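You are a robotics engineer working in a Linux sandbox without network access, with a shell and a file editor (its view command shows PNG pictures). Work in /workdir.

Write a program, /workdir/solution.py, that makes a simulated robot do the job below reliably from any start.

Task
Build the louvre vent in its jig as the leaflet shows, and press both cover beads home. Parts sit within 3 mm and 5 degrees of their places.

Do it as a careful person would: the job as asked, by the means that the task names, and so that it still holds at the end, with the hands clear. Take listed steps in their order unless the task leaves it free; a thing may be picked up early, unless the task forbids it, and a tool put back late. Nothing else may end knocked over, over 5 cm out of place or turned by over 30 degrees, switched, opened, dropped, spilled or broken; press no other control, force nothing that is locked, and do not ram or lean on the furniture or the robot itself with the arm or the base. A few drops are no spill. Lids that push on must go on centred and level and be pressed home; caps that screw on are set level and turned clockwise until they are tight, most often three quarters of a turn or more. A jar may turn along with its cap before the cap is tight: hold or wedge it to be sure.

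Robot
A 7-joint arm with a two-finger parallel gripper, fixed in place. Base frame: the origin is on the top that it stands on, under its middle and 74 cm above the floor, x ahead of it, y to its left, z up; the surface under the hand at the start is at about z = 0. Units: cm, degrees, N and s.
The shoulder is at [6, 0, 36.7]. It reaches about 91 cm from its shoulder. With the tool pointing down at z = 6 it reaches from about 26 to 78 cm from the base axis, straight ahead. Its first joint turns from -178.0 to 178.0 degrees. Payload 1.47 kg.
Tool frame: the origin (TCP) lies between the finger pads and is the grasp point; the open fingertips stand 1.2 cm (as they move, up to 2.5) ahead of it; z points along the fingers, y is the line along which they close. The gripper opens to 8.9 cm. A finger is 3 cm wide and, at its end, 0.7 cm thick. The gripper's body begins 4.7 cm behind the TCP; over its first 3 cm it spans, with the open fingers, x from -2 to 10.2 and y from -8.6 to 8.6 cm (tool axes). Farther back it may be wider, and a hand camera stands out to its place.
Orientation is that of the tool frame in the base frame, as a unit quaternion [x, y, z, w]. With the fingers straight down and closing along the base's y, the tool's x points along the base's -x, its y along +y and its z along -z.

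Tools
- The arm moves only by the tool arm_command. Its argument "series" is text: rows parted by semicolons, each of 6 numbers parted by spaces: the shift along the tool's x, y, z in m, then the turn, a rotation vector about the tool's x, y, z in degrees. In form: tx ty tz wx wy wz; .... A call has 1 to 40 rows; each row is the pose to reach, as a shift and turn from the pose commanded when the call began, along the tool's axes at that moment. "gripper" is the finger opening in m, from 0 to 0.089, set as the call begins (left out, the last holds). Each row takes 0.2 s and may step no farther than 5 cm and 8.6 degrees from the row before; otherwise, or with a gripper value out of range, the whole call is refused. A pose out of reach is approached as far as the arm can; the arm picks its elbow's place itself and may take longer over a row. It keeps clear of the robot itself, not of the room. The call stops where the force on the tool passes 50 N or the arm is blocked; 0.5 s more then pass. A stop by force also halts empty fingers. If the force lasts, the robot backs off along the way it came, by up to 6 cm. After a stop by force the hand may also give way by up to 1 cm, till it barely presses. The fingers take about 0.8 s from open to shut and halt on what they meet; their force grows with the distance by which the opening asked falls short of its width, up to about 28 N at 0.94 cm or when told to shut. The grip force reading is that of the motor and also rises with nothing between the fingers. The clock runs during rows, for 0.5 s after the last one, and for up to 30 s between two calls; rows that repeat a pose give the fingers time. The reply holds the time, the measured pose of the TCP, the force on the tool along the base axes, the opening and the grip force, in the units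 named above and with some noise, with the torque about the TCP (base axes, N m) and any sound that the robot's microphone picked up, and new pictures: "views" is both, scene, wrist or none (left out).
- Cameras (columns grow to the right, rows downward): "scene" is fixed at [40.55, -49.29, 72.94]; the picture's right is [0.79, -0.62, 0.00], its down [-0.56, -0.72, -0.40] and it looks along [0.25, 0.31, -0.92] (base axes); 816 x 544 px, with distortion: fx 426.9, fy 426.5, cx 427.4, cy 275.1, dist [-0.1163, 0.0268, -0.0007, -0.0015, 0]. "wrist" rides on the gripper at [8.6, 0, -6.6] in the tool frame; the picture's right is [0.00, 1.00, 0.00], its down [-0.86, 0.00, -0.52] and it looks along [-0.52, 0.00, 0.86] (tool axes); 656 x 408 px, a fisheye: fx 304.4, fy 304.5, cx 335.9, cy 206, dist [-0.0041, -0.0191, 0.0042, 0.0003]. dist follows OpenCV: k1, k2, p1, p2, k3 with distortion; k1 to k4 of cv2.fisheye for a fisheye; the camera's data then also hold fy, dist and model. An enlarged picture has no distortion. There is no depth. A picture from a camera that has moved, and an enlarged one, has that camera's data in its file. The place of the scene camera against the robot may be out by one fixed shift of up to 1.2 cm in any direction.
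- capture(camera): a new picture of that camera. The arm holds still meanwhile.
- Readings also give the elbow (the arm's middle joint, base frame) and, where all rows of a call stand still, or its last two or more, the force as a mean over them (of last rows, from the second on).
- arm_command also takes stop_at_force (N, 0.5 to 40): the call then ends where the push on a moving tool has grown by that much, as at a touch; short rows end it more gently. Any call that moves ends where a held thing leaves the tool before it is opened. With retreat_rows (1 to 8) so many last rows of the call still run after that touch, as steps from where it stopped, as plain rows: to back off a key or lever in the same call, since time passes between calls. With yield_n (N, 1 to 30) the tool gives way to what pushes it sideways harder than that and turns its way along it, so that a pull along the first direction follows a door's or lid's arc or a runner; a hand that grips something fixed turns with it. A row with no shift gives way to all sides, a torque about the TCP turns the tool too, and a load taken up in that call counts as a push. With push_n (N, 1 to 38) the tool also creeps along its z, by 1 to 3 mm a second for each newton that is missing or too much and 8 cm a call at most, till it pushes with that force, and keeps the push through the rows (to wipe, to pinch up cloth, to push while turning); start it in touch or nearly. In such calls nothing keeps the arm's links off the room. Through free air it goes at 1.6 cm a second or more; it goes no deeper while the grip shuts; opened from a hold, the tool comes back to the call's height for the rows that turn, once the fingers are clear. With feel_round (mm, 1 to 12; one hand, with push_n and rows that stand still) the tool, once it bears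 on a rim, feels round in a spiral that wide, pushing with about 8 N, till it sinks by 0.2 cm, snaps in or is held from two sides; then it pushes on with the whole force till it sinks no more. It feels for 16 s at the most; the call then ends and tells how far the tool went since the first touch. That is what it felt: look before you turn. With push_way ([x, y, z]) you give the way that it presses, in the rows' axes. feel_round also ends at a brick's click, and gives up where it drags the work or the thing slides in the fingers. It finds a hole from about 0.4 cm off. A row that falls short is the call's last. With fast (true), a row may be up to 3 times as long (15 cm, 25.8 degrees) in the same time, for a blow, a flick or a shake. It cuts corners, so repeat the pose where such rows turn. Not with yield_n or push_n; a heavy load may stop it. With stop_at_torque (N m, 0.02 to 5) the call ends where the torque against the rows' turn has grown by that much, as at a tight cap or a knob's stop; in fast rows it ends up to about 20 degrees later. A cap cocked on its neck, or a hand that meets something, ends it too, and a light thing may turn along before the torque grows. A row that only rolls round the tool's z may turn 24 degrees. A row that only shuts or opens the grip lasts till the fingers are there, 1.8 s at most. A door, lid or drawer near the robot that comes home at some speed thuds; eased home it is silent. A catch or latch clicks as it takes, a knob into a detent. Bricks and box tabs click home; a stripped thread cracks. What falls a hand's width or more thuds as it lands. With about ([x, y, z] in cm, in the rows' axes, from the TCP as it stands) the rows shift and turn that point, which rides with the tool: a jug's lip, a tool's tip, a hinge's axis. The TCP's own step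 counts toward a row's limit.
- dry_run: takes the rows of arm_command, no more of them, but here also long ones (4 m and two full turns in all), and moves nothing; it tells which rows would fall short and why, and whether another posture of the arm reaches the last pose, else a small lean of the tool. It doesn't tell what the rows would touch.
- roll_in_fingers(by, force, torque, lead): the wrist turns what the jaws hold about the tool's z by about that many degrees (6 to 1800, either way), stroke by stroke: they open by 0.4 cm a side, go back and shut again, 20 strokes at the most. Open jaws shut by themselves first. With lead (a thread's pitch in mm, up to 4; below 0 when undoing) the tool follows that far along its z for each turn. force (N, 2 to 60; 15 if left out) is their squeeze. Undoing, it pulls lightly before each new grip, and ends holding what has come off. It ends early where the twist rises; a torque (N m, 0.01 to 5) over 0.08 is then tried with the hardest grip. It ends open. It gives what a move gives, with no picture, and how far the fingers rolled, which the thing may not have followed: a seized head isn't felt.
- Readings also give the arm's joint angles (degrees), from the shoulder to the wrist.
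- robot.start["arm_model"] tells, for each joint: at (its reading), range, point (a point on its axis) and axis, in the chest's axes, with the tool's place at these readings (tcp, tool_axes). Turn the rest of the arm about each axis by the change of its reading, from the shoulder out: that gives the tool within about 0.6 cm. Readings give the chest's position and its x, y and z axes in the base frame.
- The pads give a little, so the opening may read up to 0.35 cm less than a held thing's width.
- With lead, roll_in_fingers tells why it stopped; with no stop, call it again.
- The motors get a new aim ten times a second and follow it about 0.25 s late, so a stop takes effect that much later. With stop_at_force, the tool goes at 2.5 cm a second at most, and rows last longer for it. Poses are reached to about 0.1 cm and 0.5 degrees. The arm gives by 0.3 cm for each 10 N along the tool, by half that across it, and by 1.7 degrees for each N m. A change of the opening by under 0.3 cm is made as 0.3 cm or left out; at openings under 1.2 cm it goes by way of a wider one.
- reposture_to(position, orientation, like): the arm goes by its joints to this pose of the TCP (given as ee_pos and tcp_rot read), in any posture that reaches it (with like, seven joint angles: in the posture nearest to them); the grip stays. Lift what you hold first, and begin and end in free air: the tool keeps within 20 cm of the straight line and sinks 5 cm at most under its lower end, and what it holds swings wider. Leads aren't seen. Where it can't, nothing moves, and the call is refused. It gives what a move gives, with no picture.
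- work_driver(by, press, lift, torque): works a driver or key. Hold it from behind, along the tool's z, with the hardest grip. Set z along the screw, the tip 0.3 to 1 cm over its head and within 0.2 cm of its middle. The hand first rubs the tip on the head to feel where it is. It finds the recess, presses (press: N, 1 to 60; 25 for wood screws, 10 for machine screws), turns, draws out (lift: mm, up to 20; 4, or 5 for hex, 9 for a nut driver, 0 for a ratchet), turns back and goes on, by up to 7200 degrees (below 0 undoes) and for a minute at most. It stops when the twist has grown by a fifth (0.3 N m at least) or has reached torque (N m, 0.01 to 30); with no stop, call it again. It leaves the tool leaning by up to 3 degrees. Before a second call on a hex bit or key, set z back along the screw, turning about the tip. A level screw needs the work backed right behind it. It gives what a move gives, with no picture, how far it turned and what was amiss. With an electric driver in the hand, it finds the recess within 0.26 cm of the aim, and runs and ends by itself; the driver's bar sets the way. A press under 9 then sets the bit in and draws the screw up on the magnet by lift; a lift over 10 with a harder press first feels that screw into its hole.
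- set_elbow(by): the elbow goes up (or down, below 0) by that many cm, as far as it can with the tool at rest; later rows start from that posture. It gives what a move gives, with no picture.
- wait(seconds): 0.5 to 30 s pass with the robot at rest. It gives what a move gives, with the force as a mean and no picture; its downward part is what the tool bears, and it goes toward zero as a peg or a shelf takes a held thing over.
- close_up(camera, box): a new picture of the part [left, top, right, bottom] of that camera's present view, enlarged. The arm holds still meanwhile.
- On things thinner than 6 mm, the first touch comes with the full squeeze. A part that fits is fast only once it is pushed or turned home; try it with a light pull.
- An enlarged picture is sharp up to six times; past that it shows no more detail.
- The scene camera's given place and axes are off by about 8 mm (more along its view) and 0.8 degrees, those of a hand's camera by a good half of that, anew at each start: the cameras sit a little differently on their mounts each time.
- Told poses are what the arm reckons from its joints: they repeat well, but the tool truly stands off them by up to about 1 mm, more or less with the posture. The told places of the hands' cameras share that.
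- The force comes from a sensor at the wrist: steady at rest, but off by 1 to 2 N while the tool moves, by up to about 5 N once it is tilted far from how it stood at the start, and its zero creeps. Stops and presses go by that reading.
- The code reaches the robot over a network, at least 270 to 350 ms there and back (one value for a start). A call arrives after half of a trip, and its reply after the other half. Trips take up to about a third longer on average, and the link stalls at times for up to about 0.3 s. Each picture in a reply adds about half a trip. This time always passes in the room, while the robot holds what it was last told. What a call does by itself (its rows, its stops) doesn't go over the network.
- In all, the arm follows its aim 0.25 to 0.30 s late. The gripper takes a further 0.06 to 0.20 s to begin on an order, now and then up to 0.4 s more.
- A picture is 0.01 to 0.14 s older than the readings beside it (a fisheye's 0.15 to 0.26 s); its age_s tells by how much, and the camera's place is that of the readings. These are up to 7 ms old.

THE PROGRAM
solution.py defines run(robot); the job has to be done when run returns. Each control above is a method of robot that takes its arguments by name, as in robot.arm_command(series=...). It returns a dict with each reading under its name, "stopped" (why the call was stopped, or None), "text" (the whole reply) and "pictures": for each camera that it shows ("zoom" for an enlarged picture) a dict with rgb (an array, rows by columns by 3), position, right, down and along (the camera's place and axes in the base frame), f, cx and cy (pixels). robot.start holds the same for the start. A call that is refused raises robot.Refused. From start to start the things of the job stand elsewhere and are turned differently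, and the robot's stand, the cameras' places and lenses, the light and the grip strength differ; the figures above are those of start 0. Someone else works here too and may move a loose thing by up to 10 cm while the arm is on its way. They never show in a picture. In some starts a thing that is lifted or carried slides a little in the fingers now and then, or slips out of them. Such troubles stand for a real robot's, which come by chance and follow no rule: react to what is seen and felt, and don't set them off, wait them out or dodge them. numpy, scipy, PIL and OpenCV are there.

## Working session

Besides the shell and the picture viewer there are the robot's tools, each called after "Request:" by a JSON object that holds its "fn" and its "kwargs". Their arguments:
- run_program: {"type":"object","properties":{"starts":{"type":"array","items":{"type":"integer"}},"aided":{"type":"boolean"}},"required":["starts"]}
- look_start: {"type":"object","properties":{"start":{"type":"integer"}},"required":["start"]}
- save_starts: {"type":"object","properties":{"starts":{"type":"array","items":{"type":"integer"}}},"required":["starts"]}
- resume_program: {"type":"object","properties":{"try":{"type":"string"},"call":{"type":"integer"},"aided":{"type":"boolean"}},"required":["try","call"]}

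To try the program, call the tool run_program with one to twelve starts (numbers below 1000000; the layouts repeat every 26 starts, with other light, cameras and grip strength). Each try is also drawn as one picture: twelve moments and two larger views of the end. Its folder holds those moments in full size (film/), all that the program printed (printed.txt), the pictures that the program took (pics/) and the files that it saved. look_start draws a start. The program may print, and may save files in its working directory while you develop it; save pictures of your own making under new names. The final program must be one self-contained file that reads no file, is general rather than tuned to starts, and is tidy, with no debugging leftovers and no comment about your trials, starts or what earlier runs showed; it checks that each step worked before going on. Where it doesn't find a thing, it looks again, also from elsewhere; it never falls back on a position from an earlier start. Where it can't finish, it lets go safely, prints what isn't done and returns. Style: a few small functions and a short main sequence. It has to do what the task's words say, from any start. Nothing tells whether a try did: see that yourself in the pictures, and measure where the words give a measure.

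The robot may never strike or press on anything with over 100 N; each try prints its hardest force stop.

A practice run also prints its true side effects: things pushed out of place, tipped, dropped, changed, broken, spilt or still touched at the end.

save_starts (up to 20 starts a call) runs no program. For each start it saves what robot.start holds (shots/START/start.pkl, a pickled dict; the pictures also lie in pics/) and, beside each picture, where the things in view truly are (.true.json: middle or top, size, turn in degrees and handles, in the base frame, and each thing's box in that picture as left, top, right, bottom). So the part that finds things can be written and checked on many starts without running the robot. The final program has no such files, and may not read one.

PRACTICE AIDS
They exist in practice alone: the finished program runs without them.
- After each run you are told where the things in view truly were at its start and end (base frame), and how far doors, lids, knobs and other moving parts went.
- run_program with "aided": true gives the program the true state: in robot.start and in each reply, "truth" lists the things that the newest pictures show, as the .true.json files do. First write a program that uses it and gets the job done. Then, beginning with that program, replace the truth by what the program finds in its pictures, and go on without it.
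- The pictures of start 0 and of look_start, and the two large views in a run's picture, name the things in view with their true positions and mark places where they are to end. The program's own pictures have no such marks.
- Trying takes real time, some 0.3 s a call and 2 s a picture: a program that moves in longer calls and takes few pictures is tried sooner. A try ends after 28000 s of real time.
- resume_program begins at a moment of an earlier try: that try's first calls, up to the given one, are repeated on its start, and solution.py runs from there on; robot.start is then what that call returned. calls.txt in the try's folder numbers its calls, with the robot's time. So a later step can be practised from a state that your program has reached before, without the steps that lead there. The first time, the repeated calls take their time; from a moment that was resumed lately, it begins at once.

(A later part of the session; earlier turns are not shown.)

```bash
cd /workdir && sed -n 1,520p solution.py
```

```text
"""Builds the louvre vent in its jig: two sides, two ends, six slats, two cover beads.

Lengths are in cm, angles in degrees, poses are 4x4 matrices. The jig's frame has x to the
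right (toward the slat rack), y away from the robot and z up. A part's frame lies in the
middle of its top face, with x along it and y across it.
"""
from contextlib import suppress
from functools import cache
from itertools import compress, islice, product

import cv2
import numpy as np
from scipy.optimize import least_squares
from scipy.spatial.transform import Rotation

inv = np.linalg.inv
norm = np.linalg.norm


class Trouble(Exception):
    """A step did not work out."""


class NoWay(Trouble):
    """A part cannot be found, or cannot be reached in the way that is needed."""


# ---------------------------------------------------------------- frames

def shift(x=0.0, y=0.0, z=0.0):
    pose = np.eye(4)
    pose[:3, 3] = x, y, z
    return pose


def turn(x=0.0, y=0.0, z=0.0):
    """The rotation by the vector (x, y, z)."""
    pose = np.eye(4)
    pose[:3, :3] = Rotation.from_rotvec([x, y, z], degrees=True).as_matrix()
    return pose


def offset(six):
    return shift(*six[:3]) @ turn(*six[3:])


def difference(a, b):
    """The shift and rotation vector that lead from pose a to pose b, in a's axes."""
    d = inv(a) @ b
    return np.r_[d[:3, 3], Rotation.from_matrix(d[:3, :3]).as_rotvec(degrees=True)]


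def path(poses, spacing=2.0):
    """The poses with others filled in on the straight ways between them."""
    filled = [poses[0]]
    for a, b in zip(poses, poses[1:]):
        d = difference(a, b)
        n = int(max(1, np.ceil(norm(d[:3]) / spacing), np.ceil(norm(d[3:]) / 8)))
        filled += [a @ offset(d * k / n) for k in range(1, n + 1)]
    return filled


def apply(pose, points):
    return np.asarray(points) @ pose[:3, :3].T + pose[:3, 3]


def heading(pose):
    return np.degrees(np.arctan2(pose[1, 0], pose[0, 0]))


# ---------------------------------------------------------------- boxes

def box(x0, x1, y0, y1, z0, z1):
    """A box as the pose of its middle and its half sizes."""
    low, high = np.array([x0, y0, z0]), np.array([x1, y1, z1])
    return shift(*(low + high) / 2), abs(high - low) / 2


def moved(pose, boxes, grow=0.0):
    return [(pose @ middle, half + grow) for middle, half in boxes]


def skin(boxes, spacing):
    """Points all over the faces of boxes."""
    points = []
    for middle, half in boxes:
        axes = [np.linspace(-1, 1, 1 + int(np.ceil(2 * h / spacing))) for h in half]
        grid = np.stack(np.meshgrid(*axes), -1).reshape(-1, 3)
        points.append(apply(middle, grid[abs(grid).max(1) == 1] * half))
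    return np.vstack(points)


def distances(points, boxes, most=3.0):
    """Each point's distance to the nearest box, up to a most; below 0 inside one."""
    flat = points.reshape(-1, 3)
    low, high, least = flat.min(0), flat.max(0), np.full(len(flat), most)
    for middle, half in boxes:
        span = abs(middle[:3, :3]) @ half
        if np.maximum(low - middle[:3, 3] - span, middle[:3, 3] - span - high).max() < most:
            out = abs(middle[:3, :3].T @ (flat - middle[:3, 3]).T) - half[:, None]
            least = np.minimum(least, norm(np.maximum(out, 0), axis=0) + np.minimum(out.max(0), 0))
    return least.reshape(points.shape[:-1])


def clearance(points, boxes):
    return distances(points, boxes, 1.0).min()


def passage(eye, rays, middles, half):
    """Where rays (columns) from the eye enter and leave a box, or each of many, in multiples of their length."""
    axes = np.swapaxes(middles[..., :3, :3], -1, -2)
    pace = 1 / (axes @ rays + 1e-9)
    nearest, spread = axes @ (middles[..., :3, 3:] - eye[:, None]) * pace, half[:, None] * abs(pace)
    return (nearest - spread).max(-2), (nearest + spread).min(-2)


def free_run(eye, rays, boxes):
    """How far each of the rays goes till it meets one of the boxes."""
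    run = np.full(rays.shape[1], 1e3)
    for middle, half in boxes:
        enter, leave = passage(eye, rays, middle, half)
        run = np.where((0 < enter) & (enter < leave), np.minimum(run, enter), run)
    return run


def hidden(eye, points, boxes):
    return free_run(eye, (points - eye).T, boxes) < 1


# ---------------------------------------------------------------- the kit's shapes

UP = np.array([0.0, 0.0, 1.0])
LEAN = 40
SEATS = 3.1 * np.arange(2.5, -3, -1)
SOCKET, PEG, FLOOR = 11.2, 4.65, 0.75


def unit(vectors):
    return vectors / norm(vectors, axis=-1, keepdims=True)


def level(corners, z):
    return np.array([[x, y, z] for x, y in corners])


def rectangle(x, y, z):
    return level([(x, y), (-x, y), (-x, -y), (x, -y)], z)


def circle(x, y, z, radius):
    angles = np.radians(np.arange(0, 360, 22.5))
    return level(zip(x + radius * np.cos(angles), y + radius * np.sin(angles)), z)


def mark(corners, face=UP):
    """A line on a face, as edges: their two ends and the normals of the two faces there."""
    return [(a, b, face, face) for a, b in zip(corners, corners[1:])]


def loft(*rings):
    """The edges of a body, from its counter-clockwise sections, top first."""
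    walls = [unit(np.cross(low - high, np.roll(high, -1, 0) - high))
             for high, low in zip(rings, rings[1:])]
    faces, edges = [0 * rings[0] + UP, *walls, 0 * rings[0] - UP], []
    for ring, above, below in zip(rings, faces, faces[1:]):
        edges += zip(ring, np.roll(ring, -1, 0), above, below)
    for high, low, wall in zip(rings, rings[1:], walls):
        edges += zip(high, low, np.roll(wall, 1, 0), wall)
    return edges


def prism(corners, top, bottom):
    return loft(level(corners, top), level(corners, bottom))


def bevelled(x, y, height, bevel):
    return loft(rectangle(x - bevel, y - bevel, 0), rectangle(x, y, -bevel),
                rectangle(x, y, bevel - height), rectangle(x - bevel, y - bevel, -height))


def rim(x, y, z, radius):
    ring = circle(x, y, z, radius)
    return mark([*ring, ring[0]])


class Shape:
    """A thing's edges, sampled for fitting to pictures, and boxes that it fills."""

    def __init__(self, name, tint, size, edges, boxes, spacing=0.06, gaps=()):
        self.name, self.tint, self.size, self.boxes = name, tint, np.array(size), boxes
        samples = []
        for a, b, *faces in edges:
            count = max(2, int(norm(np.subtract(b, a)) / spacing))
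            step = np.subtract(b, a) / count
            samples += [[a + k * step, step, *faces] for k in range(1, count)]
        self.corners = np.array(list(product((-0.5, 0.5), (-0.5, 0.5), (-1, 0)))) * self.size
        self.samples = np.array([sample for sample in samples if not gaps or clearance(sample[0], gaps) > 0])


def side_shape(hand):
    """A side whose slats lean toward +x and whose grooves open toward hand * y."""
    socket = np.array([(0.495, 1.1), (0.675, 0.35), (-0.675, 0.35), (-0.495, 1.1)])
    edges = prism([(12.7, 1.1), *socket + (SOCKET, 0), *socket - (SOCKET, 0), (-12.7, 1.1),
                   (-12.7, -1.1), (12.7, -1.1)], 0, -4)
    edges += rim(PEG, 0, 0, 0.322) + rim(-PEG, 0, 0, 0.322)
    slope = np.tan(np.radians(LEAN))
    for x in SEATS:
        edges += mark(level([(x + 0.99, 1.1), (x + 0.99, 0.45), (x + 1.9, 0.45)], 0))
        for wall in (x + 1.11, x + 1.96):
            edges += mark([(wall - z * slope, 1.1, -z) for z in (0.4, 3)], (0, 1, 0))
    mouths = [box(x + 0.95, x + 2.1, 1, 1.2, -0.1, 0.1) for x in SEATS]
    cores = [(-12.7, 12.7, -1.1, 0.35), (-10.5, 10.5, 0.35, 1.1), (11.9, 12.7, 0.35, 1.1),
             (-12.7, -11.9, 0.35, 1.1)]
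    shape = Shape("side", "wood", (25.4, 2.2, 4), edges,
                  [box(a, b, hand * c, hand * d, -4, 0) for a, b, c, d in cores], gaps=mouths)
    shape.samples[..., 1] *= hand
    return shape


def end_shape():
    half = np.array([(5.98, -0.9), (5.98, -0.45), (6.7, -0.64), (6.7, 0.64), (5.98, 0.45), (5.98, 0.9)])
    return Shape("end", "wood", (13.4, 1.8, 4), prism([*half, *-half], 0, -4),
                 [box(-5.98, 5.98, -0.9, 0.9, -4, 0), box(-6.7, 6.7, -0.5, 0.5, -4, 0)])


def jig_shape():
    wall = np.array([(8, -10.4), (15, -10.4), (15, 10.4), (8, 10.4), (8, 8.23), (12.76, 8.23),
                     (12.76, -8.23), (8, -8.23)])
    edges = prism(wall, 1.62, FLOOR) + prism(-wall, 1.62, FLOOR)
    edges += loft(rectangle(15, 10.4, FLOOR), rectangle(15, 10.4, 0.05))
    edges += loft(rectangle(10.08, 5.92, 1.15), rectangle(10.08, 5.92, FLOOR))
    boxes, seams = [box(-15, 15, -10.4, 10.4, 0, FLOOR), box(-10.08, 10.08, -5.92, 5.92, 0, 1.15)], []
    for x, y in product((-1, 1), (-1, 1)):
        edges += rim(13.91 * x, 9.31 * y, 1.7, 0.335)
        boxes += [box(12.76 * x, 15 * x, 0, 10.4 * y, 0, 1.62), box(8 * x, 15 * x, 8.23 * y, 10.4 * y, 0, 1.62)]
        seams += [box(14.9 * x, 16 * x, 0, 11 * y, 0.6, 0.9), box(8 * x, 16 * x, 10.3 * y, 11 * y, 0.6, 0.9)]
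    return Shape("jig", "grey", (30, 20.8, 0), edges, boxes, 0.12, seams)


SIDES = {hand: side_shape(hand) for hand in (-1, 1)}
PLAIN_SIDE = Shape("side", "wood", (25.4, 2.2, 4), loft(rectangle(12.7, 1.1, 0), rectangle(12.7, 1.1, -4)),
                   [box(-12.7, 12.7, -1.1, 1.1, -4, 0)])
END, JIG = end_shape(), jig_shape()
BEAD = Shape("bead", "bead", (25.4, 2.2, 1), bevelled(12.7, 1.1, 1, 0.1),
             [box(-12.6, 12.6, -1.03, 1.03, -0.95, -0.05)])
PEG_TIPS = np.array([(-PEG, 0, -1.7), (PEG, 0, -1.7)])
SLAT = Shape("slat", "slat", (13.2, 0.6, 4), bevelled(6.6, 0.3, 4, 0.13),
             [box(-6.5, 6.5, -0.22, 0.22, -3.92, -0.08)])
LEAFLET = Shape("leaflet", "other", (42, 19.3, 26.5), loft(rectangle(21, 0.15, 26.5), rectangle(21, 9.65, 0)),
                [(shift(y=9.65 * s) @ turn(x=20 * s) @ shift(y=-1.5 * s, z=14.1), np.array([21, 1.5, 14]))
                 for s in (-1, 1)], 0.5)

# What is screwed to the bench beside the jig, the wall behind it and the space over its top, in the jig's frame.
SLOTS = [shift(21.8 + 3.5 * k, 5, 0.5) @ turn(z=90) for k in range(6)]
RACK = [box(max(19.2, 18.7 + 3.5 * k), min(41.9, 21.4 + 3.5 * k), -3.2, 13.2, 0, 1.7) for k in range(7)]
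RESTS = [box(-40.6, -32.4, y - 0.8, y + 0.8, 0, 1.1) for y in (-3.5, 13.5)]
WALL = box(-150, 150, 33.5, 60, 0, 150)
OVER_BENCH = box(-61.5, 61.5, -44.5, 35.5, -30, 30)


# ---------------------------------------------------------------- the robot's shape

DOWN = turn(x=180)
SHOULDER = np.array([6.0, 0.0])
GIVE = 0.03  # cm for each newton along the tool
POLE = box(-12.5, -6.5, 14.5, 20.5, 10, 100)
STAND = [box(-13.6, 13.6, -12.8, 21.8, 7, 10), box(-8, 8, -8, 8, 0, 7),
         box(-1, 12.5, -6.5, 6.5, 10, 28), box(-2, 14, -8, 8, 28, 44), POLE,
         *[(turn(z=angle), np.array([12, 4, 2])) for angle in range(0, 180, 36)]]
BENCH = box(-150, 150, -150, 150, -20, 0)
BODY = [box(-2.2, 2.2, -5.3, 5.3, -9, -4.7), box(-3.8, 3.8, -5.3, 5.3, -16, -9),
        box(-4.5, 4.5, -4.5, 4.5, -29, -16), box(-6.5, -2, -2, 2, -12, -6),
        box(7, 11, -2.3, 2.3, -10, -5.6), box(3, 8, -0.7, 0.7, -13.5, -9)]


def fingertip(opening):
    """How far the fingertips stand ahead of the TCP."""
    return np.sqrt(36 - ((opening - 1.5) / 2) ** 2) - 3.53


def finger_boxes(opening):
    tip, pad = fingertip(opening), opening / 2
    steps = [(1.5, 0, 0.7, 1.8, 0), (1.5, 0, 1.3, 3.7, 1.8), (1.6, 0, 2.3, 5.2, 3.7),
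             (1.6, 0, 3.4, 6.2, 5.2), (1.2, 0, 4.9, 8.5, 6.2)]
    return [box(-x, x, s * (pad + a), s * min(pad + b, 8.6), tip - back, tip - front)
            for x, a, b, back, front in steps for s in (-1, 1)]


def hand_boxes(opening):
    return finger_boxes(opening) + BODY


@cache
def hand_skin(opening):
    return np.vstack([skin(finger_boxes(opening), 0.8), skin(BODY, 1.6)])


# ---------------------------------------------------------------- kinematics

class Kinematics:
    """The arm's joints, for many postures at once."""

    def __init__(self, start):
        model, chest = start["arm_model"], np.array(start["chest position"])
        self.zero, self.range = np.array(model["at"]), np.array(model["range"])
        self.points, axes = np.array(model["point"]) + chest, np.array(model["axis"])
        self.axes = axes / norm(axes, axis=1, keepdims=True)
        self.tool = shift(*(model["tcp"] + chest))
        self.tool[:3, :3] = Rotation.from_matrix(np.transpose(model["tool_axes"])).as_matrix()

    def forward(self, postures):
        """The tool's poses, and a point on and the direction of each joint's axis."""
        poses = np.tile(np.eye(4), (len(postures), 1, 1))
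        points, axes = [], []
        for point, axis, angles in zip(self.points, self.axes, (postures - self.zero).T):
            points.append(poses[:, :3, :3] @ point + poses[:, :3, 3])
            axes.append(poses[:, :3, :3] @ axis)
            joint = np.tile(np.eye(4), (len(postures), 1, 1))
            joint[:, :3, :3] = Rotation.from_rotvec(np.outer(np.radians(angles), axis)).as_matrix()
            joint[:, :3, 3] = point - joint[:, :3, :3] @ point
            poses = poses @ joint
        return poses @ self.tool, np.stack(points, 1), np.stack(axes, 1)

    def solve(self, goals, postures, rounds=40):
        """Postures near the given ones that reach the goals, and how awkward each is."""
        low, high = self.range[:, 0] + 4, self.range[:, 1] - 4
        postures = np.clip(postures, low, high)
        for _ in range(rounds):
            poses, points, axes = self.forward(postures)
            twist = Rotation.from_matrix(goals[:, :3, :3] @ poses[:, :3, :3].transpose(0, 2, 1))
            error = np.hstack([goals[:, :3, 3] - poses[:, :3, 3], 20 * twist.as_rotvec()])
            rates = np.concatenate([np.cross(axes, poses[:, None, :3, 3] - points), 20 * axes], 2)
            ease = np.clip(np.minimum(postures - low, high - postures) / 15, 0.05, 1)
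            ease[:, 2] *= 0.3
            eased = rates * ease[..., None]
            step = eased @ np.linalg.solve(rates.transpose(0, 2, 1) @ eased + 0.5 * np.eye(6),
                                           error[..., None])
            step = np.degrees(step[..., 0])
            step *= np.minimum(1, 15 / (abs(step).max(1, keepdims=True) + 1e-9))
            postures = np.clip(postures + step, low, high)
        return postures, np.where(abs(error).max(1) < 0.05, self.awkwardness(postures), np.inf)

    def awkwardness(self, postures):
        """Grows near a joint's limit, a stretched or a folded elbow, or a straight wrist."""
        room = np.minimum(postures - self.range[:, 0], self.range[:, 1] - postures)
        return (np.clip(1 - room / 14, 0, 1).sum(1) * 3 + abs(postures[:, 2]) / 60
                + abs(postures[:, 4]) / 120 + np.clip((55 - postures[:, 3]) / 10, 0, 4)
                + np.clip((postures[:, 3] - 152) / 4, 0, 4) + np.clip(1 - abs(postures[:, 5]) / 14, 0, 1))

    def postures(self, goals):
        """For each goal a few elbow-up postures with their awkwardness, the handiest first."""
        goals, seeds = np.array(goals), []
        for goal in goals:
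            wrist = goal[:2, 3] - 24 * goal[:2, 2] - SHOULDER
            bearing = np.degrees(np.arctan2(wrist[1], wrist[0]))
            for twist in (0, -100, 100):
                roll = (bearing - heading(goal) - twist + 180) % 360 - 180
                seeds.append([bearing, 10, 0, 130, twist, 40, roll])
        postures, cost = self.solve(np.repeat(goals, 3, 0), np.array(seeds))
        order = cost.reshape(-1, 3).argsort(1) + 3 * np.arange(len(goals))[:, None]
        return postures[order], cost[order]

    def follow(self, posture, goals):
        """The postures along a way of the tool, or None where the arm cannot follow it."""
        postures = [posture]
        for goal in goals:
            found, cost = self.solve(goal[None], postures[-1][None], 15)
            if not np.isfinite(cost[0]):
                return None
            postures.append(found[0])
        return np.array(postures)


# ---------------------------------------------------------------- moving the arm

LEVERS = np.radians([55, 55, 40, 45, 25, 30, 14])  # about how far the hand goes for a degree of each joint
SCATTER = np.array([20, 20, 0, 20, 15, 25, 50])  # how far off the direct way a detour is sought
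FOLDED = np.array([180, 180, 180, 150, 180, 110, 180])  # up to here the arm stays clear of itself


def between(a, b, spacing):
    """Postures on the straight way from one to another."""
    return np.linspace(a, b, 2 + int(norm((b - a) * LEVERS) / spacing))


class Arm:
    """The robot's controls, in terms of poses in the base frame."""

    def __init__(self, robot):
        self.robot, self.kinematics = robot, Kinematics(robot.start)
        self.load, self.snaps, self.balked, self.random = [], 0, False, np.random.default_rng(0)
        self.note(robot.start)
        self.aim = self.tcp

    def note(self, reply):
        self.tcp = shift(*reply["ee_pos"])
        self.tcp[:3, :3] = Rotation.from_quat(reply["tcp_rot"]).as_matrix()
        self.joints, self.opening = np.array(reply["joint angles"]), reply["gripper_width"]
        self.stopped = reply["stopped"] or reply.get("out of reach, approached as far as the arm can")
        self.snaps += "snap" in reply["text"].partition("heard:")[2]

    def rows(self, poses, **options):
        """Passes through the poses, one in each row; tells whether it got to the last."""
        for first in range(0, len(poses), 40):
            some = poses[first:first + 40]
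            rows = [difference(self.aim, pose) / [100, 100, 100, 1, 1, 1] for pose in some]
            series = "; ".join(" ".join(f"{v:.6f}" for v in row) for row in rows)
            self.note(self.robot.arm_command(series=series, **options))
            if self.stopped:
                self.aim = min(path([self.aim] + some, 0.04), key=lambda pose: norm(pose - self.tcp))
                return False
            self.aim = some[-1]
        return True

    def line(self, goals, spacing=2.0, **options):
        """Goes straight from goal to goal."""
        return self.rows(path([self.aim, *goals], spacing)[1:] + [goals[-1]], **options)

    def move(self, *goals):
        if not self.line(goals):
            raise Trouble(f"the hand was stopped ({self.stopped})")

    def touch(self, goals, force=6, spacing=0.3):
        """Feels its way through the goals; tells how far short of the last the tool has stayed."""
        self.line(goals, spacing, stop_at_force=force)
        return norm(difference(self.tcp, goals[-1])[:3])

    def press(self, force):
        """Pushes straight down from a touch: part of the way by a slow move, so that it comes on gently."""
        self.line([shift(z=-GIVE * force / 2) @ self.aim], 0.15)
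        self.rows([self.aim] * 7, push_n=force, push_way=(-UP @ self.aim[:3, :3]).tolist())
        self.aim = shift(z=-GIVE * force) @ self.tcp

    def grip(self, opening):
        self.rows([self.aim] * 3, gripper=min(opening, 8.9) / 100)

    def rest(self):
        self.note(self.robot.wait(seconds=0.5))

    def limb_room(self, postures, boxes):
        """How much room the forearm and the elbow have in each of the postures."""
        joints = self.kinematics.forward(postures)[1]
        forearm = joints[:, 5] + np.linspace(0, 0.8, 5)[:, None, None] * (joints[:, 3] - joints[:, 5])
        return np.minimum(distances(forearm, boxes, 9).min(0) - 5.5, distances(joints[:, 2], [POLE], 12) - 9)

    def room(self, postures, boxes):
        """How much room the arm, the hand and its load have in each of the postures."""
        hand = skin(hand_boxes(self.opening) + self.load, 2.5)
        points = np.array([apply(pose, hand) for pose in self.kinematics.forward(postures)[0]])
        return np.minimum(distances(points, boxes).min(1), self.limb_room(postures, boxes))

    def ranked(self, goals, penalties):
        """The reachable goals' numbers, each with a posture, the handiest first."""
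        postures, costs = self.kinematics.postures(goals)
        costs += abs(postures - self.joints).max(2) / 200 + np.array(penalties)[:, None]
        for k, seed in zip(*np.unravel_index(np.argsort(costs, None), costs.shape)):
            if np.isfinite(costs[k, seed]):
                yield k, postures[k, seed]

    def swings_freely(self, a, b, boxes):
        """Whether the arm keeps its distance between two postures; near a tight one it may keep less."""
        room = self.room(between(a, b, 2), boxes)
        growth = 0.2 * np.arange(len(room)) - 0.5
        needed = np.minimum(room[0] + growth, room[-1] + growth[::-1])
        return (room >= np.clip(needed, min(0.5, room[0], room[-1]), 2)).all()

    def route(self, posture, boxes):
        """A chain of free swings to a posture.

        Where one is not enough, or the robot has balked at the last way, trees of them grow from both ends.
        """
        if not self.balked and self.swings_freely(self.joints, posture, boxes):
            return [self.joints, posture]
        trees, (low, high) = ([[self.joints]], [[posture]]), self.kinematics.range.T
        for scale in np.linspace(0.3, 2, 1000):
            stop = self.joints + self.random.uniform() * (posture - self.joints)
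            stop = np.clip(stop + scale * self.random.normal(0, SCATTER), low + 10, np.minimum(high - 10, FOLDED))
            if self.room(stop[None], boxes) > 2.5:
                chains = [min(tree, key=lambda chain: norm((chain[-1] - stop) * LEVERS)) for tree in trees]
                linked = [self.swings_freely(chain[-1], stop, boxes) for chain in chains]
                if all(linked):
                    chain = chains[0] + [stop] + chains[1][::-1]
                    return chain if self.balked else self.shortened(chain, boxes)
                for tree, chain in compress(zip(trees, chains), linked):
                    tree.append(chain + [stop])
        raise Trouble("there is no free way for the hand")

    def shortened(self, chain, boxes):
        if len(chain) < 3:
            return chain
        skip = next((k for k in range(len(chain) - 1, 1, -1) if self.swings_freely(chain[0], chain[k], boxes)), 1)
        return chain[:1] + self.shortened(chain[skip:], boxes)

    def travel(self, goal, posture, boxes):
        """Swings the tool through free air to a goal, in the given posture."""
        route = self.route(posture, boxes)
        stops = [stop for a, b in zip(route, route[1:]) for stop in between(a, b, 55)[1:]]
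        for pose, stop in zip([*self.kinematics.forward(np.array(stops))[0][:-1], goal], stops):
            self.swing(pose, stop)
        self.rest()

    def swing(self, goal, posture):
        """Goes to a goal by the joints or, if the robot refuses that, along the same way by rows."""
        quaternion = Rotation.from_matrix(goal[:3, :3]).as_quat()
        try:
            self.note(self.robot.reposture_to(position=goal[:3, 3].tolist(), like=posture.tolist(),
                                              orientation=quaternion.tolist()))
            self.aim, self.balked = self.tcp if self.stopped else goal, False
        except self.robot.Refused:
            self.balked = not self.line([*self.kinematics.forward(between(self.joints, posture, 3))[0][1:-1], goal])
        if self.stopped:
            raise Trouble(f"the arm was stopped on its way ({self.stopped})")


# ---------------------------------------------------------------- pictures

TINTS = {"bench": (0, 0.005), "grey": (0.4, 0.028), "slat": (0.77, -0.019), "wood": (1.1, 0.013),
         "bead": (0.75, 0.12), "other": (0.3, -0.14)}
```

```bash
cd /workdir && sed -n 520,960p solution.py
```

```text
def camera_pose(picture):
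    pose = shift(*picture["position"])
    axes = np.transpose([picture["right"], picture["down"], picture["along"]])
    pose[:3, :3] = Rotation.from_matrix(axes).as_matrix()
    return pose


def sample(image, pixels):
    """The image's values at an array of pixel positions."""
    flat = pixels.reshape(len(pixels), -1, 2).astype(np.float32)
    values = cv2.remap(image, flat, None, cv2.INTER_LINEAR, borderMode=cv2.BORDER_CONSTANT)
    return values.reshape(*pixels.shape[:-1], -1)


class View:
    """A picture without distortion. The camera's true place is its told one times `error`."""

    def __init__(self, picture, error, blockers):
        self.told, self.error, self.blockers = camera_pose(picture), error, blockers
        self.f, self.centre = picture["f"], np.array([picture["cx"], picture["cy"]])
        self.image = np.log(cv2.GaussianBlur(picture["rgb"].astype(np.float32), (0, 0), 0.9) + 12)
        self.size = np.array(self.image.shape[1::-1])

    def pose(self):
        return self.told @ self.error

    def project(self, points, nudge=np.eye(4)):
        seen = apply(inv(self.pose() @ nudge), points)
        return self.f * seen[..., :2] / np.maximum(seen[..., 2:], 0.1) + self.centre

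    def tint(self):
        """Each pixel's warmth and redness, which hardly change with the light: shade is only a little warmer."""
        red, green, blue = cv2.split(np.log(np.exp(self.image) - 8))
        return np.dstack([red - blue + 0.09 * green, red - green - 0.43 * (red - blue)])

    def kinds(self, bench):
        """For each pixel how much it looks like each tint."""
        tint = self.tint() - np.float32(bench)
        tint[..., 0] = np.clip(tint[..., 0], 0, 1.1)
        odds = [np.exp(-0.5 * (((tint - np.float32(mean)) / np.float32([0.1, 0.019])) ** 2).sum(2))
                for mean in TINTS.values()]
        return dict(zip(TINTS, np.array(odds) / (sum(odds) + 1e-15)))

    def free(self):
        """A mask that is 0 where the robot or the leaflet is in the way."""
        mask = np.ones(self.image.shape[:2], np.uint8)
        for block in moved(np.eye(4), self.blockers, 0.7):
            self.paint(mask, skin([block], 3), 0)
        return mask[..., None]

    def paint(self, canvas, points, value):
        """Fills the outline of the points on a canvas that spans the picture."""
        points = points[apply(inv(self.pose()), points)[:, 2] > 3]
        if len(points):
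            pixels = 8 * self.project(points) * len(canvas) / self.size[1]
            cv2.fillConvexPoly(canvas, cv2.convexHull(pixels.astype(np.int32)), value, shift=3)
        return canvas

    def directions(self, blur):
        """The edges' directions, with their angles doubled so that their sign drops out."""
        x, y = (cv2.Sobel(self.image, cv2.CV_32F, k, 1 - k, scale=1 / 8) for k in (1, 0))
        field = np.dstack([(x * x - y * y).sum(2), 2 * (x * y).sum(2)])
        field /= (x * x + y * y).sum(2, keepdims=True) + 0.05 ** 2
        return cv2.GaussianBlur(field, (0, 0), blur)

    def edges(self, shape, pose, boxes):
        """The shape's edge points in sight, their normals in the picture, and how surely each shows."""
        points, along, *faces = shape.samples.transpose(1, 0, 2)
        eye = self.pose()[:3, 3]
        ray = unit(apply(inv(pose), eye) - points)
        one, two = ((face * ray).sum(1) for face in faces)
        fold = (faces[0] * faces[1]).sum(1)
        end_grain = np.minimum(abs(faces[0][:, 0]), abs(faces[1][:, 0])) > 0.6
        smooth = (np.minimum(one, two) > 0) & ((fold > 0.9) | end_grain) & (fold < 0.999)
        pixels = self.project(apply(pose, points))
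        run = self.project(apply(pose, points + along)) - pixels
        seen = (np.maximum(one, two) > 0.05) & ~smooth & (abs(pixels - self.size / 2) < self.size / 2 - 6).all(1)
        seen &= np.diff(np.cumsum(seen * norm(run, axis=1)) // 3, prepend=0) > 0
        seen[seen] = ~hidden(eye, apply(pose, points[seen] + 0.03 * (faces[0] + faces[1])[seen]),
                             self.blockers + boxes + moved(pose, shape.boxes))
        inner = (np.minimum(one, two) > 0) & (fold < 0.999)
        normals = unit(run[:, ::-1] * [1, -1] + 1e-12)
        outward = self.project(apply(pose, points + 0.05 * (faces[0] + faces[1]))) - pixels
        normals[(normals * outward).sum(1) < 0] *= -1
        return points[seen], normals[seen], np.where(inner[seen], 0.15, 1)

    def nearest_edges(self, pixels, normals, reach, patch=None):
        """How far along each normal the likeliest edge lies, and how clear it is (0 to 1).

        With a `patch`, a picture of where some tint is, only the way out of that counts as an edge.
        """
        steps = np.arange(-np.ceil(2 * reach) - 2, np.ceil(2 * reach) + 3)
        lines = pixels[:, None] + steps[:, None] * normals[:, None]
        aside = 1.5 * normals[:, None, ::-1] * [1, -1]
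        image = self.image if patch is None else patch
        profile = sum(sample(image, np.clip(lines + k * aside, 0, self.size - 1)) for k in (-1, 0, 1))
        slope = np.gradient(profile, axis=1) / 3
        slope = norm(slope if patch is None else np.minimum(slope, 0), axis=2)
        left, middle, right = slope[:, :-2], slope[:, 1:-1], slope[:, 2:]
        clear = np.where((middle > left) & (middle >= right), middle ** 2 / (middle ** 2 + 0.04 ** 2), 0)
        best = np.arange(len(pixels)), (clear * np.exp(-0.5 * (steps[1:-1] / reach) ** 2)).argmax(1)
        bend = np.minimum(left[best] + right[best] - 2 * middle[best], -1e-6)
        return steps[1:-1][best[1]] + np.clip((left[best] - right[best]) / bend / 2, -1, 1), clear[best]


# ---------------------------------------------------------------- finding things roughly

CELL = 0.5
ROLLS = (0, 0, 45, 90, 90, -45)


def bench_tint(views):
    """The tint of the bench, which is the bluest of the large things in sight."""
    tints = np.vstack([view.tint()[:400:4, ::4].reshape(-1, 2) for view in views])
    return np.median(tints[abs(tints[:, 0] - np.percentile(tints[:, 0], 15)) < 0.13], 0)


class Chart:
    """The tints of a square of the bench as the views show them from above."""

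    def __init__(self, views, bench, middle, reach):
        steps = np.arange(-reach, reach, CELL)
        self.places = np.dstack(np.meshgrid(middle[0] + steps, middle[1] + steps))
        self.views = views
        self.kinds = [np.dstack([*view.kinds(bench).values()]) * view.free() for view in views]

    def layer(self, height):
        points = np.dstack([self.places, np.full(self.places.shape[:2], height)])
        total = sum(sample(kinds, view.project(points)) for view, kinds in zip(self.views, self.kinds))
        return dict(zip(TINTS, cv2.split(total / (total.sum(2, keepdims=True) + 0.2))))

    def best(self, tint, length, width, height, taken=()):
        """The best match for a rectangle of that tint on the blue bench: its score and pose."""
        layer = self.layer(height)
        inside = layer[tint] - layer["bench"]
        for pose, size in taken:
            local = (self.places - pose[:2, 3]) @ unit(pose[:2, :2].T).T
            inside[(abs(local) < np.array(size[:2]) / 2 + 0.6).all(2)] = -0.3
        around = np.minimum(layer["bench"] * 2, 1) - layer["other"]
        count = int(np.hypot(length + 6, width + 6) / CELL / 2)
        grid = CELL * np.dstack(np.meshgrid(*[np.arange(-count, count + 1)] * 2))
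        matches = []
        for angle in range(0, 180, 3):
            local = abs(grid @ turn(z=angle)[:2, :2]) - (length / 2, width / 2)
            core, near = (np.clip(0.5 + (out - local) / CELL, 0, 1).prod(2) for out in (0, 2))
            score = (cv2.filter2D(inside, -1, core / core.sum(), borderType=cv2.BORDER_CONSTANT) + 0.5 *
                     cv2.filter2D(around, -1, (near - core) / (near - core).sum(), borderType=cv2.BORDER_CONSTANT))
            cell = np.unravel_index(score.argmax(), score.shape)
            matches.append((score[cell], shift(*self.places[cell], height) @ turn(z=angle)))
        return max(matches, key=lambda match: match[0])


class Backdrop:
    """A coarse grid of a view's rays: how far each goes among the known things, and its `worth`,
    which tells how much its pixel speaks for (1) or against (-1) a part of some tint before these."""

    def __init__(self, view, bench, tint, fixtures, parts, count=64):
        grid = np.indices((count, count)).reshape(2, -1)[::-1].T
        pixels = (grid + 0.5) * view.size / count - 0.5
        rays = view.pose()[:3, :3] @ unit(np.c_[pixels - view.centre, np.full(len(grid), view.f)]).T
        self.eye, self.rays = np.float32(view.pose()[:3, 3]), np.float32(rays)
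        self.depth = np.float32(free_run(self.eye, rays, fixtures + moved(np.eye(4), view.blockers, 0.5)))
        self.cell = np.float32(self.eye[2] * view.size[0] / count / view.f)
        kinds = {name: cv2.resize(kind, (count, count), interpolation=cv2.INTER_AREA).ravel()
                 for name, kind in view.kinds(bench).items()}
        warm = kinds["slat"] + kinds["wood"] + kinds["bead"]
        expected = 1 - warm
        for part in parts:
            before = free_run(self.eye, rays, moved(part.pose, part.shape.boxes, 0.2)) < self.depth
            expected[before] = (warm + kinds[part.shape.tint])[before] / 2
            self.depth = np.minimum(self.depth, np.float32(free_run(self.eye, rays, part.boxes())))
        self.worth, self.ends = (warm + kinds[tint]) / 2 - expected, self.eye + (self.rays * self.depth).T

    def covered(self, shape, middles):
        """For each pose of the shape's middle, the worth of what it covers, in square centimetres."""
        enter, leave = passage(self.eye, self.rays, np.float32(middles), np.float32(shape.size / 2 - 0.03))
        cover = np.clip(0.5 + (np.minimum(leave, self.depth) - enter) / (2 * self.cell), 0, 1)
        return cover @ self.worth * self.cell ** 2


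def scattered(poses, spread, random):
    """The poses, each shifted and turned at random."""
    steps = spread * random.normal(size=(len(poses), 6))
    nudges = np.tile(np.eye(4), (len(poses), 1, 1))
    nudges[:, :3, :3], nudges[:, :3, 3] = Rotation.from_rotvec(steps[:, 3:], degrees=True).as_matrix(), steps[:, :3]
    return poses @ nudges


def covering(backdrops, shape, middles):
    return np.mean([backdrop.covered(shape, middles) for backdrop in backdrops], 0)


def match_outline(backdrops, shape, last, random, brood=288):
    """The poses in which the shape's outline suits the backdrops best, bred from its last one and random ones."""
    spots = np.vstack([backdrop.ends[backdrop.worth > 0.3] for backdrop in backdrops])
    if len(spots) < 20:
        return []
    stances = [turn(x=roll) for roll in ROLLS] + [shift(z=shape.size[0] / 2 - 2) @ turn(y=90)] * 2
    middles = np.array([shift(*spot + UP * random.uniform(0.3, 2.5)) @ turn(z=random.uniform(0, 180)) @ stance
                        for stance in stances for spot in random.choice(spots, brood // 3)])
    spread = np.array([shape.size[0] / 6, 1, 1, 20, 6, 8])
    middles = np.vstack([middles, scattered([last @ shift(z=-shape.size[2] / 2)] * 24, spread / 3, random)])
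    scores = covering(backdrops, shape, middles)
    for scale, kept in zip(np.geomspace(1, 0.07, 20), np.repeat([48, 24, 12, 6, 3], 4)):
        changed = random.random((brood, 6)) < 0.5
        changed[::brood // kept] = False
        middles = scattered(np.repeat(middles[np.argsort(-scores)[:kept]], brood // kept, 0),
                            scale * spread * changed, random)
        scores = covering(backdrops, shape, middles)
        best = scores.reshape(kept, -1).argmax(1) + np.arange(0, brood, brood // kept)
        middles, scores = middles[best], scores[best]
    return [middles[k] @ shift(z=shape.size[2] / 2) for k in np.argsort(-scores) if scores[k] > 4]


# ---------------------------------------------------------------- fitting edges

def rates(view, pose, points, with_camera=False):
    """How the points move in the picture with the six (or twelve) unknowns of a fit."""
    here = view.project(apply(pose, points))
    nudges = [offset(0.01 * axis) for axis in np.eye(6)]
    there = [view.project(apply(pose @ nudge, points)) for nudge in nudges]
    there += [view.project(apply(pose, points), nudge) for nudge in nudges if with_camera]
    return here, (np.array(there) - here) / 0.01


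def search(views, shape, pose, spread, boxes):
    """The pose on a grid around the given one whose edges match the pictures best."""
    chosen = np.argsort(np.array(spread) * [1, 1, 1, 0.02, *[shape.size[0] / 150] * 2])[-3:]
    grid = np.zeros((15 ** 3, 6))
    grid[:, chosen] = list(product(np.linspace(-2, 2, 15), repeat=3))
    score, edges = -0.004 * (grid ** 2).sum(1), [view.edges(shape, pose, boxes) for view in views]
    for view, (points, normals, _) in zip(views, edges):
        if len(points) > 20:
            every = 1 + len(points) // 400
            here, change = rates(view, pose, points[::every])
            x, y = normals[::every].T
            step = norm(change, axis=2).mean(1) * spread * 4 / 14
            field = view.directions(max(1.0, 0.5 * step.max()))
            found = sample(field, here + np.tensordot(grid * spread, change, 1))
            match = (found * np.c_[x * x - y * y, 2 * x * y]).sum(2).mean(1)
            score += match / max(match.max(), 0.02) * len(points) / sum(len(seen[0]) for seen in edges)
    return pose @ offset(grid[score.argmax()] * spread)


def adjust(views, shape, guess, pose, spread, boxes, reaches, patches=None):
    """Draws the shape's edges from a pose onto those that lie within the reaches (pixels) of them."""
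    firmness = 1 / np.array(spread) ** 2
    for reach in reaches:
        slack = np.r_[difference(guess, pose), difference(np.eye(4), views[0].error)][:len(firmness)]
        matrix, pull, found, sought = np.diag(firmness), -firmness * slack, 0, 10
        for view, patch in zip(views, patches or [None] * len(views)):
            points, normals, sure = view.edges(shape, pose, list(boxes))
            if len(points):
                here, change = rates(view, pose, points, len(firmness) > 6)
                gap, clear = view.nearest_edges(here, normals, reach, patch)
                across, weight = (change * normals).sum(2), 0.2 * clear / (1 + (2 * gap / reach) ** 2) ** 2
                if patches:
                    weight *= (sure == 1) * (3 / reach) ** 2
                matrix += (across * weight) @ across.T
                pull += (across * weight) @ gap
                found, sought = found + sure @ ((clear > 0.15) & (abs(gap) < 1.5)), sought + sure.sum()
        step = np.linalg.solve(matrix, pull)
        pose = pose @ offset(step[:6])
        if len(step) > 6:
            views[0].error[:] = views[0].error @ offset(step[6:])
    return pose, found / sought


def fit(views, shape, guess, spread, boxes=(), camera_spread=()):
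    """Fits a shape's edges to the views. Gives its pose and the share of the edges found.

    `spread` tells how far the guess may be off. With `camera_spread`, the camera's error,
    which the views share, is corrected as well.
    """
    pose = search(views, shape, guess, spread, list(boxes))
    return adjust(views, shape, guess, pose, [*spread, *camera_spread], boxes, (5, 4, 3, 2, 2, 1.5, 1.5))


def refit(views, shape, guess, spread, bench, boxes=()):
    """Like `fit`, for a part that may have slid farther: its tint leads the way to its outline."""
    patches = [cv2.GaussianBlur(view.kinds(bench)[shape.tint], (0, 0), 1.5) for view in views]
    pose = adjust(views, shape, guess, guess, spread, boxes, (40, 30, 20, 14, 10, 7, 5), patches)[0]
    return adjust(views, shape, guess, pose, spread, boxes, (4, 3, 2, 2, 1.5, 1.5))


# ---------------------------------------------------------------- the scene

ROUGHLY = np.array([1.0, 0.7, 0.25, 2.0, 1.0, 3.0])
ABOUT = np.array([0.3, 0.2, 0.2, 2.0, 0.5, 0.5])
NEARLY = np.array([0.25, 0.25, 0.1, 0.3, 0.3, 0.8])
CLOSELY = np.array([0.08, 0.08, 0.06, 0.15, 0.15, 0.2])
EITHER_WAY = [np.eye(4), turn(z=180)]
PLAIN = {shape.name: shape for shape in (PLAIN_SIDE, END, SLAT, BEAD)}


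class Part:
    """A part of the kit. It is "loose" (to be looked for), "parked" (in a known spot) or "built in"."""

    def __init__(self, shape, pose=None, state="loose"):
        self.shape, self.pose, self.name, self.state = shape, pose, shape.name, state
        self.tries = self.dead_ends = 0

    def boxes(self):
        return moved(self.pose, self.shape.boxes)

    def corners(self, pose=None):
        return apply(self.pose if pose is None else pose, self.shape.corners)

    def middle(self):
        return self.corners().mean(0)

    def footprint(self):
        frame = shift(*self.middle()) @ turn(z=heading(self.pose))
        return frame, np.ptp(apply(inv(frame), self.corners()), axis=0)


def joined(parts, frame):
    """The parts as one rigid shape in a frame."""
    shape = Shape("group", None, JIG.size, [], moved(inv(frame), [b for part in parts for b in part.boxes()]))
    poses = [inv(frame) @ part.pose for part in parts]
    shape.samples = np.vstack([part.shape.samples @ pose[:3, :3].T + np.outer([1, 0, 0, 0], pose[:3, 3])
                               for part, pose in zip(parts, poses)])
    return shape


def face(shape, quarters):
    """The frame of one of a part's four long faces, that face's width and the depth below it."""
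    width, depth = np.roll(shape.size[1:], quarters)
    return shift(z=-shape.size[2] / 2) @ turn(x=90 * quarters) @ shift(z=depth / 2), width, depth


def rolled(shape, angle):
    """The turn of a part about the line along its middle."""
    return shift(z=-shape.size[2] / 2) @ turn(x=angle) @ shift(z=shape.size[2] / 2)


def roll_of(pose):
    return np.degrees(np.arctan2(pose[2, 1], pose[2, 2]))


def pegs_seen(views, pose):
    """How much the places of a bead's pegs look like light wood, where they are in sight."""
    total = 0.0
    for view in views:
        tips, top = apply(pose, PEG_TIPS), apply(pose, [(x, 0, -0.5) for x in (-7, -2, 2, 7)])
        shown = ~hidden(view.pose()[:3, 3], tips, view.blockers + moved(pose, BEAD.boxes, 0.15))
        peg, body = (sample(view.image, view.project(points)) for points in (tips, top))
        wooden = (peg[:, 0] - peg[:, 2] > 0.2) & (peg[:, 1] - np.median(body[:, 1]) > 0.25)
        total += (wooden - 0.5) @ shown
    return total


def recognise(views, backdrops, part, outlines, boxes):
    """A part's shape and pose, sought from its outlines and its last pose, and how sure these are (up to 2)."""
    plain = PLAIN[part.name]
    resting = [pose @ rolled(plain, 45 - (roll_of(pose) + 45) % 90) for pose in outlines[:1]]
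    poses, shares = zip(*(fit(views, plain, guess, ABOUT, boxes) for guess in [*outlines, *resting, part.pose]))
    covers = covering(backdrops, plain, np.array([*poses, *outlines]) @ shift(z=-plain.size[2] / 2))
    sureness = shares + covers[:len(poses)] / max(covers.max(), 8)
    pose = poses[sureness.argmax()]
    ways = sorted((pose, pose @ rolled(plain, 180)), key=lambda way: -way[2, 2])
    if part.name == "side":
        fits = [(shape, *fit(views, shape, way @ spin, CLOSELY, boxes))
                for shape in SIDES.values() for way in ways for spin in EITHER_WAY]
        shape, pose, share = max(fits, key=lambda found: found[2] + 0.03 * (found[0] is part.shape)
                                 + 0.01 * found[1][:3, 2] @ part.pose[:3, 2])
        return shape, pose, sureness.max() - max(0, 0.7 - share) * 5
    return plain, max(ways, key=lambda way: pegs_seen(views, way)) if plain is BEAD else ways[0], sureness.max()


class Scene:
    """What the hand's camera has found out about the bench."""

    def __init__(self, robot, arm):
        self.robot, self.arm = robot, arm
        self.lens = robot.start["pictures"]["wrist"]
        self.mount, self.error = inv(arm.tcp) @ camera_pose(self.lens), np.eye(4)
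        self.fixtures, self.card = STAND + [BENCH], []
        self.parts = [Part(shape) for shape in (PLAIN_SIDE, PLAIN_SIDE, END, END, BEAD, BEAD)]
        self.parts += [Part(SLAT, state="parked") for _ in SLOTS]
        self.jig = self.bench = None

    def named(self, name):
        return [part for part in self.parts if part.name == name]

    def boxes(self, *but):
        found = [part for part in self.parts if part.pose is not None and part not in but]
        return self.fixtures + self.card + [b for part in found for b in part.boxes()]

    def on_bench(self, points, margin=0.0):
        return distances(points, moved(self.jig, [OVER_BENCH])) < -margin

    def look(self, points=None):
        """An enlarged picture that takes in the points."""
        frame, size = [111, 0, 561, 408], np.array(self.lens["rgb"].shape[1::-1])
        if points is not None:
            seen = apply(inv(self.arm.tcp @ self.mount @ self.error), points)
            angles = unit(seen[:, :2] + 1e-9) * np.arctan2(norm(seen[:, :2], axis=1), seen[:, 2])[:, None]
            pixels = np.clip(self.lens["f"] * angles + (self.lens["cx"], self.lens["cy"]), (125, 14), size - (110, 20))
            frame = [int(v) for v in (*pixels.min(0) - 14, *pixels.max(0) + 14)]
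        picture = self.robot.close_up(camera="wrist", box=frame)["pictures"]["zoom"]
        picture["position"] = (self.arm.tcp @ self.mount)[:3, 3]
        blockers = moved(self.arm.tcp, hand_boxes(self.arm.opening)) + moved(np.eye(4), [STAND[0], POLE], 0.3)
        return View(picture, self.error, blockers + self.card)

    def view(self, points, distance=17, but=(), unlike=(), bearing=None):
        """Looks at the points from a handy place, about in the given bearing and unlike earlier views."""
        goals, penalties = [], []
        for yaw, pitch, more in product(range(0, 360, 30), (-25, 0, 20, 40), (0, 8)):
            goals.append(shift(*points.mean(0)) @ turn(z=yaw) @ DOWN @ turn(y=pitch) @ shift(z=-distance - more))
            camera = goals[-1] @ self.mount
            ray = unit(camera[:3, 3] - points.mean(0))
            penalties.append(3 * hidden(camera[:3, 3], points + 0.3 * UP, self.boxes(*but)).mean()
                             + (8 * (1 - ray[2]) if bearing is None else 24 * (1 - ray @ unit(bearing))) + more / 16
                             + sum(max(0, 4 - norm(difference(view.told, camera)[3:]) / 25) for view in unlike))
        for k, posture in self.arm.ranked(goals, penalties):
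            if self.arm.room(posture[None], self.boxes()) > 2.5:
                self.arm.travel(goals[k], posture, self.boxes())
                return self.look(points)
        raise Trouble("there is no place to look from")

    def sweep(self, first):
        """Pictures of the whole bench, from a ring around the robot."""
        views = []
        for bearing in range(first, 115, 26):
            goal = shift(*SHOULDER) @ turn(z=bearing) @ shift(42, 0, 41) @ DOWN @ turn(y=20)
            self.arm.travel(goal, next(self.arm.ranked([goal], [0]))[1], self.boxes())
            views.append(self.look())
        return views

    def find_jig(self, views):
        """Finds the jig, and with it all that is fixed to the bench, and the leaflet."""
        self.bench = bench_tint(views)
        score, jig = Chart(views, self.bench, (30, 8), 60).best("grey", 30, 20.8, 1.2)
        if score < 0.9:
            raise Trouble("the jig is not to be seen")
        jig[2, 3] = 0
        if jig[:2, 1] @ (jig[:2, 3] - SHOULDER) < 0:
            jig = jig @ turn(z=180)
        self.note_jig(fit(views, JIG, jig, [1, 1, 0.2, 0.3, 0.3, 2])[0])
```

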